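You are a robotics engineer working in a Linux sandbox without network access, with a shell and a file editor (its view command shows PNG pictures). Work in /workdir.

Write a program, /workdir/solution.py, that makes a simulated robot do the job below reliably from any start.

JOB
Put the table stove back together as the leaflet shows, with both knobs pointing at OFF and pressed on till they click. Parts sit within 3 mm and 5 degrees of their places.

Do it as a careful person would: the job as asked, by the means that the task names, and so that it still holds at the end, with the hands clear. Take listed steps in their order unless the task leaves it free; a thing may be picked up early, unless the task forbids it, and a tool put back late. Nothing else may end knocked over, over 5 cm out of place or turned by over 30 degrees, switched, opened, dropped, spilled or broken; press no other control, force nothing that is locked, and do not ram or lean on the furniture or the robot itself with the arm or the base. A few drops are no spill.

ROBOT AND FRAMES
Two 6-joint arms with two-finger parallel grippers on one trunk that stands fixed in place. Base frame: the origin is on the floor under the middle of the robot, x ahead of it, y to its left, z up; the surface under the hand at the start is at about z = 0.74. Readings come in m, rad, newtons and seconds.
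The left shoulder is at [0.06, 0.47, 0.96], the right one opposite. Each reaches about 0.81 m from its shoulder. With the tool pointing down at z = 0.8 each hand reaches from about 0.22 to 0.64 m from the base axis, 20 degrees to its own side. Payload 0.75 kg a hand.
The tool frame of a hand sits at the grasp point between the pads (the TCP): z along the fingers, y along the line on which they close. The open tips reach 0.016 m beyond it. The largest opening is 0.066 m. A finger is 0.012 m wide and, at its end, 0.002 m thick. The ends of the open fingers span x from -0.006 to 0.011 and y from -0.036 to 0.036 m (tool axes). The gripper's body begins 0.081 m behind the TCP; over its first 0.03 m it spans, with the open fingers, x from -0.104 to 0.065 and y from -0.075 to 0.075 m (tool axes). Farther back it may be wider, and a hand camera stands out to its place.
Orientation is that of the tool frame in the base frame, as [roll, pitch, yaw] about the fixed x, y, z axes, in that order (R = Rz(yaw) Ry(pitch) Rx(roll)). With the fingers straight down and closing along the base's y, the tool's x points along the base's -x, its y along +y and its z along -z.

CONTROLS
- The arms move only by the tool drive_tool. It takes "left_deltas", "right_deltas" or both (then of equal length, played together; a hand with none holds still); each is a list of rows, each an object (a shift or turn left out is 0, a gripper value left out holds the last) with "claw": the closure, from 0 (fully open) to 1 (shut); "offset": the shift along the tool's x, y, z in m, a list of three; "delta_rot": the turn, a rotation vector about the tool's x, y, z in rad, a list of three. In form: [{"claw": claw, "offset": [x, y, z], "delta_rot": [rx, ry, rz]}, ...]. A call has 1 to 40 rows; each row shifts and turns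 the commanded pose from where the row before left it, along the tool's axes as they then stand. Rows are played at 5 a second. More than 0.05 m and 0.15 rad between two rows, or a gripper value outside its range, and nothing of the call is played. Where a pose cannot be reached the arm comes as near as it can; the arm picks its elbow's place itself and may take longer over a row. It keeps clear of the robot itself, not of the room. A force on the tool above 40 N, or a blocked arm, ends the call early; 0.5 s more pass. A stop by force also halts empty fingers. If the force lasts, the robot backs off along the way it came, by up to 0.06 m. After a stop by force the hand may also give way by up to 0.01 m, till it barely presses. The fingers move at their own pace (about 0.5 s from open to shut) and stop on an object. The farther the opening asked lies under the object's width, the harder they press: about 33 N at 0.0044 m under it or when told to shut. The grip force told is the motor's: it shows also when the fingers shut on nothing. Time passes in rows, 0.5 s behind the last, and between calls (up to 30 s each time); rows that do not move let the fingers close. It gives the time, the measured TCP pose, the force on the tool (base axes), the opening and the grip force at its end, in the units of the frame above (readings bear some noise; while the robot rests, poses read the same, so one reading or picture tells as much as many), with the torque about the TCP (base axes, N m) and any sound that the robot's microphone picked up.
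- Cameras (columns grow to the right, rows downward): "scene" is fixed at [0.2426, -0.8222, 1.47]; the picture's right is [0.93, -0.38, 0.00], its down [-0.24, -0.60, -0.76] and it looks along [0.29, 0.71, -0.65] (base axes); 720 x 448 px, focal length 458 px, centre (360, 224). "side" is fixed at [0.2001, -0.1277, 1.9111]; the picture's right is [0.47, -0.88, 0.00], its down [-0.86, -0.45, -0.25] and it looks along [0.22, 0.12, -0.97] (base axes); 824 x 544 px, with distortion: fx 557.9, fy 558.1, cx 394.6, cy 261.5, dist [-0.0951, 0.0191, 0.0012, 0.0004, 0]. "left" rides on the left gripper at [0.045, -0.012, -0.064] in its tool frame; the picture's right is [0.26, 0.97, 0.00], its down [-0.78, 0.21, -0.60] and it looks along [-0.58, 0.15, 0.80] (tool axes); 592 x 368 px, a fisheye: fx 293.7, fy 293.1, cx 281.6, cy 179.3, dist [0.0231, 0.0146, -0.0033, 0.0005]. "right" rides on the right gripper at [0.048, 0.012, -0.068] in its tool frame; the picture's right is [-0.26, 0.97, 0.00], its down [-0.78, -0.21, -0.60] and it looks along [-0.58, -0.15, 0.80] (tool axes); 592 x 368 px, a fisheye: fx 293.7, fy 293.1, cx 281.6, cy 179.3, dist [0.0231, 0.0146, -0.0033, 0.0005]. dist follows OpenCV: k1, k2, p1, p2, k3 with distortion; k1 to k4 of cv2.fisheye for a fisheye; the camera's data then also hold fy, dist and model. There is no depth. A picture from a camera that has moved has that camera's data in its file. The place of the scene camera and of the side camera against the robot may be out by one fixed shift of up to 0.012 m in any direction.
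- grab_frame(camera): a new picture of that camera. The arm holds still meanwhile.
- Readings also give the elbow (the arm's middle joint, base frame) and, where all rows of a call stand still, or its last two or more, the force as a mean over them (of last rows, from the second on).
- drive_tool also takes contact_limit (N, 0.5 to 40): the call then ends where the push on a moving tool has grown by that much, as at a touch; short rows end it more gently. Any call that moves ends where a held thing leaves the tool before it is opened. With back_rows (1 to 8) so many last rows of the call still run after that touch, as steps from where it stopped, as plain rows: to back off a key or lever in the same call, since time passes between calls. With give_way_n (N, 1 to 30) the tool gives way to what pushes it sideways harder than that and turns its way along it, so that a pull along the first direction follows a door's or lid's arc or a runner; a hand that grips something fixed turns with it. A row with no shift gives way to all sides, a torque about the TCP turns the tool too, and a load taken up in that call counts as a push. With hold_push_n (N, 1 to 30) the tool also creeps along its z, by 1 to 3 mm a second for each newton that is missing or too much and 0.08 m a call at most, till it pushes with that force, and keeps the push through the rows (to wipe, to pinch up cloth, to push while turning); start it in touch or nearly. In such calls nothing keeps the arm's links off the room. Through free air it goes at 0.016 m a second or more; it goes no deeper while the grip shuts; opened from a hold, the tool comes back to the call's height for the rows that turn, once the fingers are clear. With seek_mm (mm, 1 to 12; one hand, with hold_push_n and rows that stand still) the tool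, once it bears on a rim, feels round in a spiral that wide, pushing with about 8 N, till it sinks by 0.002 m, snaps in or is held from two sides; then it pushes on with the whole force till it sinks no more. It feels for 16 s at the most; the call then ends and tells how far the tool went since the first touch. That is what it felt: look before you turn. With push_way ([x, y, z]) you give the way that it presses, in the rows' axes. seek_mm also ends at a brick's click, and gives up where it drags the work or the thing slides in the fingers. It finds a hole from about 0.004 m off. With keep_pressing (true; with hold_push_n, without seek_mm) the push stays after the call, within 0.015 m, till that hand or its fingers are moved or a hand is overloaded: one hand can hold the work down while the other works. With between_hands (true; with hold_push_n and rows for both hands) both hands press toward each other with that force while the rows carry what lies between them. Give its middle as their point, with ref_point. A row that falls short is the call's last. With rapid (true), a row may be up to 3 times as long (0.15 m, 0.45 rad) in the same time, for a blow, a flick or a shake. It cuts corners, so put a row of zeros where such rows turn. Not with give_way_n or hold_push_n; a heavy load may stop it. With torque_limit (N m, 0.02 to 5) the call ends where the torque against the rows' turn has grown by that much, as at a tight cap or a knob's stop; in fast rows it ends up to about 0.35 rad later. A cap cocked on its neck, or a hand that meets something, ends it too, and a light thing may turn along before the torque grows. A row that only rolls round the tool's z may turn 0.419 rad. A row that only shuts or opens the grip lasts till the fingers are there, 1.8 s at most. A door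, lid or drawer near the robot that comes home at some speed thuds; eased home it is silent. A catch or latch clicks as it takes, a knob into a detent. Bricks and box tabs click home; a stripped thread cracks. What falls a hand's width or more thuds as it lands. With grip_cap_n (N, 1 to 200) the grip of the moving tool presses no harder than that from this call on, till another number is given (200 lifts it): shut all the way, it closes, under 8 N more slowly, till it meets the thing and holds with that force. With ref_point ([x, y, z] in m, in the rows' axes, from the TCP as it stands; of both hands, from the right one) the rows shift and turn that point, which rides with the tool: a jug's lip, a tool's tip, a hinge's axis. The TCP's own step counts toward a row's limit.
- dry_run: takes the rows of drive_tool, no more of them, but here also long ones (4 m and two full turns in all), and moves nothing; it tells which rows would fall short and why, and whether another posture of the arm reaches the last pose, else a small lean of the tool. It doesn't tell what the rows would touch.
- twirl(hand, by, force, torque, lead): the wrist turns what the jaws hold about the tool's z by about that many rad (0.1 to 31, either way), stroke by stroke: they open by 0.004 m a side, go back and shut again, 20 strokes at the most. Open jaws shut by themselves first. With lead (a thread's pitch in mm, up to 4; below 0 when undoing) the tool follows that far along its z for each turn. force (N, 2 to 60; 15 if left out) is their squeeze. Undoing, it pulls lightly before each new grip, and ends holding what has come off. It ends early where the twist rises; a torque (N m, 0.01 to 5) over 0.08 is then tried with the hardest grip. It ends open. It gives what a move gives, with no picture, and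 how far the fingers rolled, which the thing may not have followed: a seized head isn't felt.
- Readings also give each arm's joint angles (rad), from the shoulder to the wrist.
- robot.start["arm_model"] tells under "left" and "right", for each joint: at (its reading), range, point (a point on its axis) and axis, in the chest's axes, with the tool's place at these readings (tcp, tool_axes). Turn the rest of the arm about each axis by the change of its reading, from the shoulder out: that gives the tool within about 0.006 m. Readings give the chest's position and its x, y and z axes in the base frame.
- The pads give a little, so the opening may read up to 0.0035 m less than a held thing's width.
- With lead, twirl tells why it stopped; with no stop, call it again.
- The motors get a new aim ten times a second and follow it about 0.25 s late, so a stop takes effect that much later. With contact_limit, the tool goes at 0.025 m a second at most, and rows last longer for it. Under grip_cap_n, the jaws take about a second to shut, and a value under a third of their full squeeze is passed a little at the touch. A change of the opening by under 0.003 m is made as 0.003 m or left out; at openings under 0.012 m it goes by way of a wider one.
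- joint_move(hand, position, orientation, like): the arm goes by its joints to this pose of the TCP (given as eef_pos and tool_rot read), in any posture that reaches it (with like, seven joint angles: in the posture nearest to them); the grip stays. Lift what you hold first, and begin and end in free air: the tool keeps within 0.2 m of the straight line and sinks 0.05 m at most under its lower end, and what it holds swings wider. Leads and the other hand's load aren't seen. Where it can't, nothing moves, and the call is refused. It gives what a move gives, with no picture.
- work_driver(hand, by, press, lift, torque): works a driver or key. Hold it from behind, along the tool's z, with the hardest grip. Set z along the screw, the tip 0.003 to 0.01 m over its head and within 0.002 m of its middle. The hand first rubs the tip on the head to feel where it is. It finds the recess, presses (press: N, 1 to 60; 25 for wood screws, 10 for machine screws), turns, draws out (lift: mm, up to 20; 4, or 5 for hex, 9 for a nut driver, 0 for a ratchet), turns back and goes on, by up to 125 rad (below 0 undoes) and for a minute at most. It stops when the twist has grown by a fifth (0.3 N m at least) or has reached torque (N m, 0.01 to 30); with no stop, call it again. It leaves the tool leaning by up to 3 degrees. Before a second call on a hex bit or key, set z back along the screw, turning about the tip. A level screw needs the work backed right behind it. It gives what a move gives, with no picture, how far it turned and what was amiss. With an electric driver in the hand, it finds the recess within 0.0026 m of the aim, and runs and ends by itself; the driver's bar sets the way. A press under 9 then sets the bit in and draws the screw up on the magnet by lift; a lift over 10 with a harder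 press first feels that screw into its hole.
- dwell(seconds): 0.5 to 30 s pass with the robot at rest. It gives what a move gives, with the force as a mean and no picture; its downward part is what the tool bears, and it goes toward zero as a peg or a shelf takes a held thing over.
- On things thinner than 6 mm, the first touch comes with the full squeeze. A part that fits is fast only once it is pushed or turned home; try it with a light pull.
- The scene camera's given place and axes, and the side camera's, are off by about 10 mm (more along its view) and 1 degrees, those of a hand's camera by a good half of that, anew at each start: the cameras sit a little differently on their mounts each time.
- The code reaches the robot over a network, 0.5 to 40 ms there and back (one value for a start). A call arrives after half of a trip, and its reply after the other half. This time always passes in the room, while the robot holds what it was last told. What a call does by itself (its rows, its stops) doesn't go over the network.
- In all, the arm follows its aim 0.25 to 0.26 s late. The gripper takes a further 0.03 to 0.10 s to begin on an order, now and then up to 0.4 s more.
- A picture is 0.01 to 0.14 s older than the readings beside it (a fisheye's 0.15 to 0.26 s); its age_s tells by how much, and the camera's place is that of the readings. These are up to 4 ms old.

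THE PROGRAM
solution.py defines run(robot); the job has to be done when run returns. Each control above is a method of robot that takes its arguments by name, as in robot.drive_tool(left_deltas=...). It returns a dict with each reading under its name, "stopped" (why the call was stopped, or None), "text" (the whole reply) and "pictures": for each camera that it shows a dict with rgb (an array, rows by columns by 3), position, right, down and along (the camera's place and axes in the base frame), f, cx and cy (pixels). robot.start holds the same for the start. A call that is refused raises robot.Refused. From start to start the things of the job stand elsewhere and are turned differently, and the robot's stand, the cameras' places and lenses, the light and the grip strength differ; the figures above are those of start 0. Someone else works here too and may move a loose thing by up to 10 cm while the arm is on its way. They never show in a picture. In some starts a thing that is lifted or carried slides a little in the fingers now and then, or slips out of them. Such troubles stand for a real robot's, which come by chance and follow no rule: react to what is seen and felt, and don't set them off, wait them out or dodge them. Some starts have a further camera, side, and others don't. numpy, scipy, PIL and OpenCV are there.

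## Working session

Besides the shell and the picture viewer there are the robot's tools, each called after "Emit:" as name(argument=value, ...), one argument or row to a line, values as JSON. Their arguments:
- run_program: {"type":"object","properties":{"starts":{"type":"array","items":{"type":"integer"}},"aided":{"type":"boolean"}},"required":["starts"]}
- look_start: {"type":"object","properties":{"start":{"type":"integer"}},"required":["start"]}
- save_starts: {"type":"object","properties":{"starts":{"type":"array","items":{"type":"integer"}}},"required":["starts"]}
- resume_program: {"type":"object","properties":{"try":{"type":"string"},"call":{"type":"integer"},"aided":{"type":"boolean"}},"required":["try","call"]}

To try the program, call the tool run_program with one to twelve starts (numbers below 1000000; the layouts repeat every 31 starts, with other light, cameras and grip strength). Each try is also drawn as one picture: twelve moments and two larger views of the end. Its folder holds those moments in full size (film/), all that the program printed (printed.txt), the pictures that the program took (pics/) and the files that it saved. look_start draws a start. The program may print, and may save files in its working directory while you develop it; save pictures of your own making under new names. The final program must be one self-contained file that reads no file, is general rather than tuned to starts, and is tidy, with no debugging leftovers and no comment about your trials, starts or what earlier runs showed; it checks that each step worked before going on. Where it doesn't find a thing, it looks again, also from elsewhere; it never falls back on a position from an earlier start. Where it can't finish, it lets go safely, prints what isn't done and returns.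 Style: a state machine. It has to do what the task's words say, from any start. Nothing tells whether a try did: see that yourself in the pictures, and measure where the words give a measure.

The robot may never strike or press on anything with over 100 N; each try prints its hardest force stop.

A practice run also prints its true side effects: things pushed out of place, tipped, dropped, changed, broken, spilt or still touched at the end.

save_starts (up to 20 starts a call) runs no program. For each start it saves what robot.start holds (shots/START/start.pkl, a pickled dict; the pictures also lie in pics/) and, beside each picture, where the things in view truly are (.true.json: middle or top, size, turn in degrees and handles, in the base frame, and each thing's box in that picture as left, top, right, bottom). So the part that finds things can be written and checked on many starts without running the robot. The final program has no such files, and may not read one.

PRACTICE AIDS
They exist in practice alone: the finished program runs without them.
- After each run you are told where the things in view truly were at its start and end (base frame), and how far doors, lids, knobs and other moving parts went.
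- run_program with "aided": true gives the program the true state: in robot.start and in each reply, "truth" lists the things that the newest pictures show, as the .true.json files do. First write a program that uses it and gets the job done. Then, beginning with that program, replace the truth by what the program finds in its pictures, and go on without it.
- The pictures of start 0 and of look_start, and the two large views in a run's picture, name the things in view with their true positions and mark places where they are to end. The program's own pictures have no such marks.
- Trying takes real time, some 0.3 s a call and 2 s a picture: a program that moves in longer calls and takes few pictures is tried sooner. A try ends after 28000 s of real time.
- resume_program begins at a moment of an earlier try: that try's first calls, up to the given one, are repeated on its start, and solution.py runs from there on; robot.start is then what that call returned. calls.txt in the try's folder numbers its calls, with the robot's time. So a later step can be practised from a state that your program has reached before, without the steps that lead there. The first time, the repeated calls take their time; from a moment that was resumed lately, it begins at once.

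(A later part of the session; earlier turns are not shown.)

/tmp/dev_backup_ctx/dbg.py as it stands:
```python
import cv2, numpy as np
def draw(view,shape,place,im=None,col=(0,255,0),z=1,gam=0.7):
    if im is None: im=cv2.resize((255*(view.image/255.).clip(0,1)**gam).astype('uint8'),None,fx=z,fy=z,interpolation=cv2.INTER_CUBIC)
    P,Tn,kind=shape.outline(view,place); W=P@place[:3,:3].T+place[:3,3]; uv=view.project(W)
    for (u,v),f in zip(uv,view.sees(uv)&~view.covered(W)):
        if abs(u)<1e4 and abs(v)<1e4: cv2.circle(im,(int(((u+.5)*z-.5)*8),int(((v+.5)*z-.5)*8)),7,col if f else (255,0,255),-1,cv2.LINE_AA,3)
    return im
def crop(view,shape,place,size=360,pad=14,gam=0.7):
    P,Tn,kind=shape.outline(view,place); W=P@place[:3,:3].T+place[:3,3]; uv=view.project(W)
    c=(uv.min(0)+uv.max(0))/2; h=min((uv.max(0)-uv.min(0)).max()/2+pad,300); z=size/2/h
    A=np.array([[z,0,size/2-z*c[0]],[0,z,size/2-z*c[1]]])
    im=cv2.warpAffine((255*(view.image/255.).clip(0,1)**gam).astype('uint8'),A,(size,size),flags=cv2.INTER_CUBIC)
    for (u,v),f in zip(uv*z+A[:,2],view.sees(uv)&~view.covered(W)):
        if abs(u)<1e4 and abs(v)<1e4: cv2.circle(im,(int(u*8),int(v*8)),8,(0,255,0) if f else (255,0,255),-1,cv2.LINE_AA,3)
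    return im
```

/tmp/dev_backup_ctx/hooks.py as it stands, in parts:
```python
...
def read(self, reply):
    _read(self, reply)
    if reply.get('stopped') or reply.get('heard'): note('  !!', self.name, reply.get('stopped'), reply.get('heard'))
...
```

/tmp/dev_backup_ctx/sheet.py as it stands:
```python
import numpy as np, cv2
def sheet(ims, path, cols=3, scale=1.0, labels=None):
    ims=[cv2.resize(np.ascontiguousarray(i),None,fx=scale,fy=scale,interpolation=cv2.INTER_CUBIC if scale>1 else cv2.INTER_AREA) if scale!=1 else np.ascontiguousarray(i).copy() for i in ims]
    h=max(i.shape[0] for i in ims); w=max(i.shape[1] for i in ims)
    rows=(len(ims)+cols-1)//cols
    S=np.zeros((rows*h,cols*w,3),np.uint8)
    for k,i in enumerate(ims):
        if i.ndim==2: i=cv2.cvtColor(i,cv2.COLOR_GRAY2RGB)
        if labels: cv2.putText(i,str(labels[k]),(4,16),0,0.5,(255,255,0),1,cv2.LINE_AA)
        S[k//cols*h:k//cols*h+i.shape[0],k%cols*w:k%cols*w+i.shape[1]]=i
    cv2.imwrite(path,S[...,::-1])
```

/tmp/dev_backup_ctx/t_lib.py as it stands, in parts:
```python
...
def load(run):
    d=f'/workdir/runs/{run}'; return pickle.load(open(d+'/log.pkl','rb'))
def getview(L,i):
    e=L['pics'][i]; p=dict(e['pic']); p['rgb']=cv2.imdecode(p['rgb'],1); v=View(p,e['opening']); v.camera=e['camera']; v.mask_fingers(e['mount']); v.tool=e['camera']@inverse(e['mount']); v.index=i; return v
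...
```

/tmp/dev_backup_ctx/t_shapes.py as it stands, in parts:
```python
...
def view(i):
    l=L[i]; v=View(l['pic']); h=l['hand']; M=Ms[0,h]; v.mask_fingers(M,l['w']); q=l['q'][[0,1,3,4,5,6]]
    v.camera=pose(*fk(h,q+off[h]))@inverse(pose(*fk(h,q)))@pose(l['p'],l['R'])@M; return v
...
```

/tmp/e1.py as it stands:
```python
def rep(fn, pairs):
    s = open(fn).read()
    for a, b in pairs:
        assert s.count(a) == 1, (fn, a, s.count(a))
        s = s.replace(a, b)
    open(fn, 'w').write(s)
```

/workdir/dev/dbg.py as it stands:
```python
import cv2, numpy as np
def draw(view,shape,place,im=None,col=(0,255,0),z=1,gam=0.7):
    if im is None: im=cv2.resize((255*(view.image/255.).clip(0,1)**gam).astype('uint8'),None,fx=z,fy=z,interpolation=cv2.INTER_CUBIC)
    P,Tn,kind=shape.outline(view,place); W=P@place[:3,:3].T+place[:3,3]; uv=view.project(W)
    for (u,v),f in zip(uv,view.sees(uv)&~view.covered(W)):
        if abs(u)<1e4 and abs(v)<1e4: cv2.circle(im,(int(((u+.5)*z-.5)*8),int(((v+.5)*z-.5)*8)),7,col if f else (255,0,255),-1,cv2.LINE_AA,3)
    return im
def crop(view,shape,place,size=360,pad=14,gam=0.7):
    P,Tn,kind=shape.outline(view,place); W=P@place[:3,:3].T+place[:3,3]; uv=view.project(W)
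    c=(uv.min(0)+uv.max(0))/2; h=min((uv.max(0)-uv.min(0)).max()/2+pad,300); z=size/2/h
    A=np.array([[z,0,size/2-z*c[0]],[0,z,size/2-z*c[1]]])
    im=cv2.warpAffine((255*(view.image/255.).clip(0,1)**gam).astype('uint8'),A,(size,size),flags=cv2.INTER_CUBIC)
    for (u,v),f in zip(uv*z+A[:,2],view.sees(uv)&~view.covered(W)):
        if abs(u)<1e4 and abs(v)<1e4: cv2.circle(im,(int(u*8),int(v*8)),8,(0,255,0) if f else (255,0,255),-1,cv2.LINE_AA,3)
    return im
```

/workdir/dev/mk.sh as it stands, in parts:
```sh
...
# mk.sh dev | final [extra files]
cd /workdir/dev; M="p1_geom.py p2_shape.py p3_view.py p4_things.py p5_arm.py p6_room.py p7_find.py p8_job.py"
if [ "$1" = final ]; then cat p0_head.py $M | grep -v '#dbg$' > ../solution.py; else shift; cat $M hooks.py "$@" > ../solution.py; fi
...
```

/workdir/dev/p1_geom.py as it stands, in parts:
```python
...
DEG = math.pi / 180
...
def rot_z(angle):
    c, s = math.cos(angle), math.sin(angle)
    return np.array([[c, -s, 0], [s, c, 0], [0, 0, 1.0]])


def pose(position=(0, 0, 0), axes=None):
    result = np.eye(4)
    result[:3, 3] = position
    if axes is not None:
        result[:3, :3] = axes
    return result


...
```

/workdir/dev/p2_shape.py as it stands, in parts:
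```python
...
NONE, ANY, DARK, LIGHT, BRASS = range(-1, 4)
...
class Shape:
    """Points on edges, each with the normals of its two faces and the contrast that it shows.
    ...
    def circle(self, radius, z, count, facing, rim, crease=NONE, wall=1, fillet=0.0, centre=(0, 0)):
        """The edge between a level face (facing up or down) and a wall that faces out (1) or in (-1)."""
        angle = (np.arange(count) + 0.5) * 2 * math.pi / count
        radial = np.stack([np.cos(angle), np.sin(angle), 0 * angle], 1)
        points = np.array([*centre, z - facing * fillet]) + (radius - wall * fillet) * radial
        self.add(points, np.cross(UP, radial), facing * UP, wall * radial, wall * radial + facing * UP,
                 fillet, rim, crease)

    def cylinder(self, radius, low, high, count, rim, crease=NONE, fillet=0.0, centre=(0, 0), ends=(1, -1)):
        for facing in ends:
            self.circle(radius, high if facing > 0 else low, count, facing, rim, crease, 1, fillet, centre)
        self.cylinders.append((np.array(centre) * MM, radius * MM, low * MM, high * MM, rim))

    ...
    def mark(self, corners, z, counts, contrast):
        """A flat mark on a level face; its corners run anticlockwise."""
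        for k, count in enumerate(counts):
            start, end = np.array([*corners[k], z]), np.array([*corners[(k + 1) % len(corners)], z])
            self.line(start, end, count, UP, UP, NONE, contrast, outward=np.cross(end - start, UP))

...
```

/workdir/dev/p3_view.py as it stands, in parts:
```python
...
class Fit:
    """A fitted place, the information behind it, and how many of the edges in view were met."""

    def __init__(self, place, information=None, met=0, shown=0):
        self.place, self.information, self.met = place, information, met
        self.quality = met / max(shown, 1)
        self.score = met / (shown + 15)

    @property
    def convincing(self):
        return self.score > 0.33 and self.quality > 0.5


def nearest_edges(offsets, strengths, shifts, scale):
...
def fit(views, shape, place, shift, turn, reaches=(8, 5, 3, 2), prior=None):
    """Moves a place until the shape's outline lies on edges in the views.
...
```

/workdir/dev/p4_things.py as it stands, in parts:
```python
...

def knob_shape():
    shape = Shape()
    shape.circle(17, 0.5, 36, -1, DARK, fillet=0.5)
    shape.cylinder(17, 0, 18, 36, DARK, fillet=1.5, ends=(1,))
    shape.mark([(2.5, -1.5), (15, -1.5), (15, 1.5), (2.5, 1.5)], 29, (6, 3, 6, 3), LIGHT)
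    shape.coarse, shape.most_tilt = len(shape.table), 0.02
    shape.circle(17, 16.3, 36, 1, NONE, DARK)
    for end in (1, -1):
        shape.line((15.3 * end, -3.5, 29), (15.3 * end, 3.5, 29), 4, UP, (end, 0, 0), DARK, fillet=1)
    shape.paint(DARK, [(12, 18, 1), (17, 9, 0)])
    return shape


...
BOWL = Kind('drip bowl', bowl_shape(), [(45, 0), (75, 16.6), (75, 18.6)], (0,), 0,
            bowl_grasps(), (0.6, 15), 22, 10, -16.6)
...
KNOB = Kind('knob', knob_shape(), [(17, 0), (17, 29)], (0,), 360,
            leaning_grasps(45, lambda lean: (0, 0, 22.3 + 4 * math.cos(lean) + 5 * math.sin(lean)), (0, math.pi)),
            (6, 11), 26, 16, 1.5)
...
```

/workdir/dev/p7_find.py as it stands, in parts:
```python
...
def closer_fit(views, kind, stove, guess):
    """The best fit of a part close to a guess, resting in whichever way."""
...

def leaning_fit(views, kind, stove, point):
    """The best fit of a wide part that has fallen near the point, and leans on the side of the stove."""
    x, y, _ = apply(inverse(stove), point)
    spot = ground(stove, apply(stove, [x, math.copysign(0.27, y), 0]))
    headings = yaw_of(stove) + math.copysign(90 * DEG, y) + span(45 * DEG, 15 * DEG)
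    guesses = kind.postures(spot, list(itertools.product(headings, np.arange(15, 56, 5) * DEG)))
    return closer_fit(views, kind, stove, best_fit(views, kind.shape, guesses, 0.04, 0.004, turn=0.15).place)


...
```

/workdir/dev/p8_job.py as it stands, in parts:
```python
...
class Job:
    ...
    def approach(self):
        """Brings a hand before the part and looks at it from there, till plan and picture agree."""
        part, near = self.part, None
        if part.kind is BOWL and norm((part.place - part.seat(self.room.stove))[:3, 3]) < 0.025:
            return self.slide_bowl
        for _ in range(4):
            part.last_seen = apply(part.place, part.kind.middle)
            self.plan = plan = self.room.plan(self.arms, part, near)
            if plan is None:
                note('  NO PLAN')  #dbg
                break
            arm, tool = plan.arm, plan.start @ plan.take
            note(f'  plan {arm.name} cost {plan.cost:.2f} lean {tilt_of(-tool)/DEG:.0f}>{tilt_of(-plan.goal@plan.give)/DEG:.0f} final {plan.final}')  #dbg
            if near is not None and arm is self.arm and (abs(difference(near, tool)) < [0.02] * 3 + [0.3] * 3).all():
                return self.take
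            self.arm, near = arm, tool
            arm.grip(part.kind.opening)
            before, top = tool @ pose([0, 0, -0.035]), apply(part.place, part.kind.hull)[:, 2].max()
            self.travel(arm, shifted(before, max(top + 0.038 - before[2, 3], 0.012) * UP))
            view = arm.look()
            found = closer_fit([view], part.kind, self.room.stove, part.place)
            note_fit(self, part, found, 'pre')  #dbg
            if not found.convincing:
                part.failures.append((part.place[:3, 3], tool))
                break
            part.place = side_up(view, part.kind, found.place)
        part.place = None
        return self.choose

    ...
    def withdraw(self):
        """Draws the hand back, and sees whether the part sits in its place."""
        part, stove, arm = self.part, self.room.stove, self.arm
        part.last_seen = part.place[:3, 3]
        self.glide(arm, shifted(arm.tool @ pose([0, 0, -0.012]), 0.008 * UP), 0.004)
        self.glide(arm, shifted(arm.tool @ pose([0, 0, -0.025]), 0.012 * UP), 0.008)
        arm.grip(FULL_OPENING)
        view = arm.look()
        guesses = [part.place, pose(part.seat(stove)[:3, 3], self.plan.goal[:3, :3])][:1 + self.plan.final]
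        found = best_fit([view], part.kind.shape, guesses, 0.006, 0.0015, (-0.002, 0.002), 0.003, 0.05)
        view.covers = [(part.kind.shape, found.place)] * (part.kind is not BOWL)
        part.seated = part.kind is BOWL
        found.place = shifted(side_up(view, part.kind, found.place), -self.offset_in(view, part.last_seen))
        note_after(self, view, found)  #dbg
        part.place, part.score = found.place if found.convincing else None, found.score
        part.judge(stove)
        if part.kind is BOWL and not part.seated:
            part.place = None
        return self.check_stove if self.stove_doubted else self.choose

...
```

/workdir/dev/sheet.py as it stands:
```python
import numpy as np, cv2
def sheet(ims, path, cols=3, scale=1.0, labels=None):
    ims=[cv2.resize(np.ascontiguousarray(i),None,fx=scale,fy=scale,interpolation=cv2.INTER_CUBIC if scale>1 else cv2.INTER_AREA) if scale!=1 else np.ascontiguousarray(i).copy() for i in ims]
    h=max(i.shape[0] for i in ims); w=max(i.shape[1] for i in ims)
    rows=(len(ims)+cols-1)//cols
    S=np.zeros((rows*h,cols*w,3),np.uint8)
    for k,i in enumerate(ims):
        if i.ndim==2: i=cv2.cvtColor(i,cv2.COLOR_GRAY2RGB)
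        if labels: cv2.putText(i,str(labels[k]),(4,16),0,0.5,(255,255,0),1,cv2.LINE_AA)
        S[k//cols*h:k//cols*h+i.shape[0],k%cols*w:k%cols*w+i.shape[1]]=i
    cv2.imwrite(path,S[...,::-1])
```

```bash
cd /workdir/dev; export OMP_NUM_THREADS=1; cat > t_k16.py <<'EOF'
from t_lib import *
S=pickle.load(open('/tmp/knobs.pkl','rb'))
def V(s): return getview({'pics':{0:s['e']}},0)
s=[s for s in S if s['run']=='041_start13' and s['i']==71][0]
v=V(s); f=closer_fit([v],KNOB,s['e']['stove'],s['true'])
g=fit([v],KNOB.shape,s['true'],.003,(.02,.02,.05))
print(f.score,f.met,f.quality,g.score,g.met,g.quality)
im=np.hstack([crop(v,KNOB.shape,s['true'],420),crop(v,KNOB.shape,f.place,420),crop(v,KNOB.shape,g.place,420)])
cv2.imwrite('/tmp/a.png',im[...,::-1])
EOF
python t_k16.py; grep -n -B3 -A12 '#7[01] ' ../runs/041_start13/notes.txt | cut -c1-200 | head -50
```

```text
0.6956521739130435 48 0.8888888888888888 0.6811594202898551 47 0.8703703703703703
```

View /tmp/a.png

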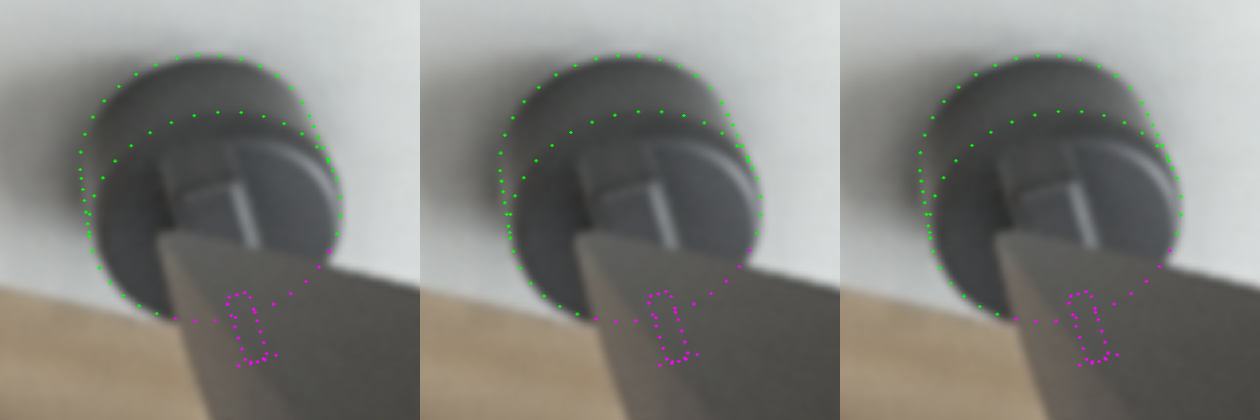

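```bash
cd /workdir/dev; grep -n -i -A14 'approach.*knob' ../runs/041_start13/notes.txt | cut -c1-190 | head -60
```

```text
221:  765 p66 approach left knob
222-  765 p66   plan left cost 0.24 lean 15>15 final True
223-  779 p67   pre left knob s0.65 q0.81/52 at [-206.2   37.2  -46.1] tilt 1 moved [-0.7  0.8  0.8]
224-  779 p67   plan left cost 0.25 lean 15>15 final True
225-  779 p67 take left knob
226-  787 p67   closed 7.8 33 [ 1.   0.  -0.6]
227-  792 p68   load w 7.8 q0.88/42 [  0.2   0.    0.1 -13.8   1.3]  TRUE [ 1.  -0.3  1. ] tilt 1 yaw -37 z -17
228-  792 p68 carry left knob
229-  798 p69   load w 7.8 q0.88/42 [-0.4  0.2  0.  -1.7  3.3]  TRUE [0.4 0.  0.7] tilt 1 yaw 0 z 34
230-  798 p69   stove q1.00/35 [-0.2 -0.   0.2]
231-  798 p69 set_down left knob
232-  813 p69   down [ 2.  -1.3  3.2] (1.1,-0.4,14.8)F1 (1.0,-2.0,14.2)F2
233-  821 p69   !! left stopped in row 3 (left hand): it sank and bears again, or is held from two sides; the commanded pose is now the measured one None
234-  821 p69   sought [ 1.  -0.7  0.3] [-3.5  6.5  0.7]
235-  821 p69 press left knob
--
243:  835 p70 approach right knob
244-  835 p70   plan right cost 0.26 lean 15>15 final True
245-  850 p71   pre right knob s0.21 q0.47/29 at [-200.2  -18.2  -46.5] tilt 3 moved [ 6.8  7.3 -1.2]
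246-  850 p71 choose right knob
247-  850 p71 find right knob
248-  861 p73   adopt right knob s0.80 q0.93/119 at [-197.3    4.3  -45.7] tilt 2
249:  861 p73 approach right knob
250-  861 p73   plan right cost 1.12 lean 10>10 final True
251-  869 p74   pre right knob s0.59 q0.73/47 at [-196.9    4.1  -45.6] tilt 1 moved [ 0.4 -0.3  0.1]
252-  869 p74   plan right cost 1.10 lean 10>10 final True
253-  869 p74 take right knob
254-  882 p74   closed 7.8 34 [1.3 0.9 1.4]
255-  886 p75   load w 7.8 q0.97/34 [-0.3 -0.3 -0.5 -2.5  2.3]  TRUE [-0.8  0.2  1.4] tilt 1 yaw 40 z -18
256-  886 p75 carry right knob
257-  892 p76   load w 7.8 q0.91/32 [ 0.1 -0.1 -0.4  0.8  1.7]  TRUE [-0.6  1.   0.9] tilt 0 yaw 0 z 28
258-  892 p76   stove q0.77/10 [1.  0.  0.1]
259-  892 p76 set_down right knob
260-  904 p76   down [-0.  -0.3  1.6] (0.4,1.3,13.8)F2 (0.8,1.1,12.2)F9 (-0.0,-0.7,4.6)F1 (0.0,-0.3,-0.0)F4
261-  904 p76 press right knob
262-  911 p76   !! right None snap
263-  911 p76   press [-2.1 -1.5 21.8] 23 True
```

```bash
cd /workdir/dev; export OMP_NUM_THREADS=1; cat > t_k17.py <<'EOF'
from t_lib import *
S=pickle.load(open('/tmp/knobs.pkl','rb'))
def V(s): return getview({'pics':{0:s['e']}},0)
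P=Shape(); P.mark([(2.5, -1.5), (15, -1.5), (15, 1.5), (2.5, 1.5)], 29, (6, 3, 6, 3), LIGHT)
rng=np.random.default_rng(0); E={}
for s in [s for s in S if s['tilt']<2]:
    v=V(s); tag=s['tag']
    f=fit([v],KNOB.shape,s['true'],.003,(.02,.02,.05))
    m=[fit([v],P,f.place@pose(axes=rot_z(a*DEG)),0.0005,0.01,(2,)).met for a in (0,180,20,-20,90)]
    E.setdefault(tag,[]).append(m)
    if m[0]<9: print(s['run'],s['i'],tag,m)
for k in E:
    e=np.array(E[k]); print(k,len(e)); print(np.percentile(e,[0,2,10,50,90,98,100],axis=0).T)
EOF
python t_k17.py
```

```text
028_start19 61 load [0, 0, 0, 0, 0]
030_start25 76 load [8, 3, 0, 3, 0]
030_start25 77 load [7, 3, 0, 3, 0]
030_start26 68 load [8, 3, 2, 2, 0]
030_start26 69 load [7, 3, 2, 2, 0]
030_start28 60 load [3, 7, 3, 0, 0]
030_start28 61 load [0, 3, 4, 0, 0]
030_start28 70 load [4, 5, 2, 1, 0]
030_start28 74 load [0, 0, 0, 0, 0]
030_start28 75 load [0, 3, 0, 0, 0]
031_start26 63 load [8, 3, 2, 2, 0]
031_start26 64 load [6, 3, 2, 1, 0]
031_start28 57 load [4, 3, 2, 0, 0]
031_start28 58 load [4, 3, 2, 0, 0]
031_start28 61 load [0, 0, 0, 0, 0]
031_start28 62 load [0, 4, 0, 0, 0]
032_start32 73 load [0, 5, 0, 0, 0]
032_start32 74 load [0, 3, 0, 0, 0]
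032_start43 61 load [0, 3, 0, 0, 0]
032_start43 62 load [3, 3, 0, 0, 0]
032_start44 66 load [3, 3, 1, 0, 0]
032_start44 67 load [0, 3, 0, 0, 0]
033_start45 93 load [8, 3, 2, 3, 0]
033_start48 115 load [6, 3, 2, 2, 0]
033_start48 119 load [7, 3, 0, 2, 0]
033_start48 120 load [6, 4, 0, 2, 0]
040_start0 209 load [7, 5, 3, 2, 0]
040_start0 213 load [6, 3, 3, 2, 0]
040_start0 214 load [7, 3, 2, 2, 0]
040_start7 171 load [0, 4, 1, 0, 0]
041_start13 71 pre [0, 3, 0, 0, 1]
041_start14 66 load [8, 5, 2, 1, 0]
pre 138
[[ 0.  15.  15.  16.  18.  18.  18. ]
 [ 0.   0.   0.   3.   4.   5.   5. ]
 [ 0.   3.   4.   6.   7.   8.   8. ]
 [ 0.   3.   3.   5.   6.   8.  10. ]
 [ 0.   0.   0.7  3.   5.   6.   8. ]]
load 228
[[ 0.  0.  7. 16. 18. 18. 18.]
 [ 0.  0.  0.  3.  4.  5.  7.]
 [ 0.  0.  2.  2.  3.  4.  4.]
 [ 0.  0.  1.  2.  4.  5.  6.]
 [ 0.  0.  0.  0.  0.  0.  1.]]
after 107
[[13. 16. 17. 18. 18. 18. 18.]
 [ 0.  0.  0.  3.  3.  4.  7.]
 [ 3.  3.  3.  5.  6.  7.  8.]
 [ 1.  3.  3.  4.  5.  6.  7.]
 [ 0.  0.  0.  3.  4.  6.  6.]]
```

```bash
cd /workdir/dev; cat > /tmp/ed.py <<'EOF'
exec(open('/tmp/e1.py').read())
rep('p4_things.py', [("""def knob_shape():
    shape = Shape()
    shape.circle(17, 0.5, 36, -1, DARK, fillet=0.5)
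    shape.cylinder(17, 0, 18, 36, DARK, fillet=1.5, ends=(1,))
    shape.mark([(2.5, -1.5), (15, -1.5), (15, 1.5), (2.5, 1.5)], 29, (6, 3, 6, 3), LIGHT)
""", """def pointer_shape():
    shape = Shape()
    shape.mark([(2.5, -1.5), (15, -1.5), (15, 1.5), (2.5, 1.5)], 29, (6, 3, 6, 3), LIGHT)
    return shape


def knob_shape():
    shape = pointer_shape()
    shape.circle(17, 0.5, 36, -1, DARK, fillet=0.5)
    shape.cylinder(17, 0, 18, 36, DARK, fillet=1.5, ends=(1,))
""")])
rep('p7_find.py', [("""def leaning_fit(""", """def convinces(view, kind, found):
    \"\"\"Whether the fit in a close view can be trusted. A knob has to show its pointer.\"\"\"
    return found.score > 0.33 and found.quality > 0.5 and (
        kind is not KNOB or fit([view], pointer_shape(), found.place, 0.0005, 0.01, (2,)).met > 8)


def leaning_fit(""")])
rep('p3_view.py', [("""
    @property
    def convincing(self):
        return self.score > 0.33 and self.quality > 0.5
""", "")])
rep('p8_job.py', [("if not found.convincing:", "if not convinces(view, part.kind, found):"),
("""        view.covers = [(part.kind.shape, found.place)] * (part.kind is not BOWL)
        part.seated = part.kind is BOWL
""", """        trusted = convinces(view, part.kind, found)
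        view.covers = [(part.kind.shape, found.place)] * (part.kind is not BOWL)
        part.seated = part.kind is BOWL
"""),
("found.place if found.convincing else None", "found.place if trusted else None")])
EOF
python /tmp/ed.py; grep -n convincing *.py | grep -v final_before; ./mk.sh dev; cat hooks.py; cat /tmp/le.py
```

```text
import pickle, time
np.set_printoptions(suppress=True, precision=1, linewidth=200)
LOG = dict(lines=[], pics=[], keeps=[]); JOB = []
NAMES = {'small cap': 'small burner cap', 'large cap': 'large burner cap', 'knob': 'stove knob'}
def note(*a, quiet=False):
    t = JOB[0].arms[0].reply['time'] if JOB else 0
    if JOB: t = max(x.reply['time'] for x in JOB[0].arms)
    LOG['lines'].append(f'{t:5.0f} p{len(LOG["pics"])-1} ' + ' '.join(str(x) for x in a))
def keep(view, kind, place, tag):
    LOG['keeps'].append(dict(pic=view.index, kind=getattr(kind, 'name', 'stove'), place=place, tag=tag, camera=view.camera))
def note_fit(job, part, found, tag):
    c = apply(inverse(job.room.stove) @ found.place, part.kind.middle) * 1000
    o = f'  {tag} {part} s{found.score:.2f} q{found.quality:.2f}/{found.met} at {c} tilt {tilt_of(found.place)/DEG:.0f}'
    if part.place is not None and tag != 'adopt': o += f' moved {(apply(found.place, part.kind.middle) - apply(part.place, part.kind.middle))*1000}'
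    note(o); LOG['keeps'].append(dict(pic=len(LOG['pics'])-1, kind=part.kind.name, place=found.place, tag=tag))
def true_of(job, view, kind, near):
    T = LOG['pics'][view.index]['truth']
    if not T: return ''
    st = [t for t in T if t['name'] == 'table stove']
    if st: LOG['true_stove'] = pose([*st[0]['centre'][:2], STOVE_Z], rot_z((st[0]['yaw'] + 90) * DEG))
    if 'true_stove' not in LOG: return ''
    S = LOG['true_stove']; c = apply(inverse(job.room.stove) @ near, kind.middle)
    ts = [t for t in T if t['name'] == NAMES.get(kind.name, kind.name)]
    if not ts: return ' TRUE none'
    t = min(ts, key=lambda t: norm(apply(inverse(S), t['centre']) - c))
    return f" TRUE {(apply(inverse(S), t['centre']) - c) * 1000} tilt {t['tilt']} yaw {wrap((t['yaw'] + 90) * DEG - yaw_of(S)) / DEG:.0f} z {(t['foot_top_z'][0] - STOVE_Z) * 1000:.0f}"
def note_after(job, view, found):
    k = job.part.kind; g = job.plan.goal; S = inverse(job.room.stove)
    off = (apply(S @ found.place, k.height * UP) - apply(S @ (job.part.seat(job.room.stove) if job.plan.final else g), k.height * UP)) * 1000
    note(f'  after q{found.quality:.2f}/{found.met} {off} tilt {tilt_of(found.place)/DEG:.1f} yaw {yaw_of(S @ found.place)/DEG:.1f}' + true_of(job, view, k, job.part.seat(job.room.stove) if job.plan.final else g))
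    keep(view, k, found.place, 'after')
_view_of = Arm.view_of
def view_of(self, reply):
    v = _view_of(self, reply); v.index = len(LOG['pics'])
    p = dict(reply['pictures'][self.name]); p['rgb'] = cv2.imencode('.png', p['rgb'])[1]
    LOG['pics'].append(dict(pic=p, arm=self.name, opening=self.opening, camera=v.camera, mount=self.mount, joints=v.joints, stove=JOB[0].room.stove if JOB else None, truth=reply.get('truth')))
    return v
Arm.view_of = view_of
_read = Arm.read
def read(self, reply):
    _read(self, reply)
    if reply.get('stopped') or reply.get('heard'): note('  !!', self.name, reply.get('stopped'), reply.get('heard'))
Arm.read = read
def run(robot):
    job = Job(robot); JOB.append(job); t0 = time.process_time()
    try:
        job.run()
    finally:
        LOG['stove'] = job.room.stove; LOG['arms'] = {a.name: (a.errors, a.mount, a.told_mount) for a in job.arms}
        LOG['parts'] = [(str(p), p.place, p.seated, p.tries) for p in job.room.parts]
        open('notes.txt', 'w').write('\n'.join(LOG['lines']) + '\n'); pickle.dump(LOG, open('log.pkl', 'wb'))
        print('tries', [p.tries for p in job.room.parts], f'cpu {time.process_time()-t0:.0f}')
import glob,re,numpy as np,collections,sys
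np.set_printoptions(suppress=True,precision=1)
E=collections.defaultdict(list)
for run in sys.argv[1:]:
    for d in sorted(glob.glob(f'/workdir/runs/{run}_*/notes.txt')):
        part=None
        for l in open(d):
            m=re.search(r' take \w+ (.*)',l)
            if m: part=m[1]
            m=re.search(r'(p\d+) +load w ([\d.]+) q([\d.]+)/(\d+) \[(.*?)\] +TRUE \[(.*?)\] tilt (\d+)',l)
            if m:
                t=np.array(m[6].split(),float)-[.6,.1,.3]; E[part].append(t)
                lim=4.5 if 'bowl' in part else 2.6
                if (abs(t).max()>lim or float(m[3])<.5) and ('knob' not in part or int(run)>41): print(d.split('/')[-2],m[1],part,'q',m[3],m[4],np.array(m[5].split(),float),'err',t,'tilt',m[7])
for k,v in E.items(): print(k,len(v),np.mean(v,0),np.std(v,0))
```

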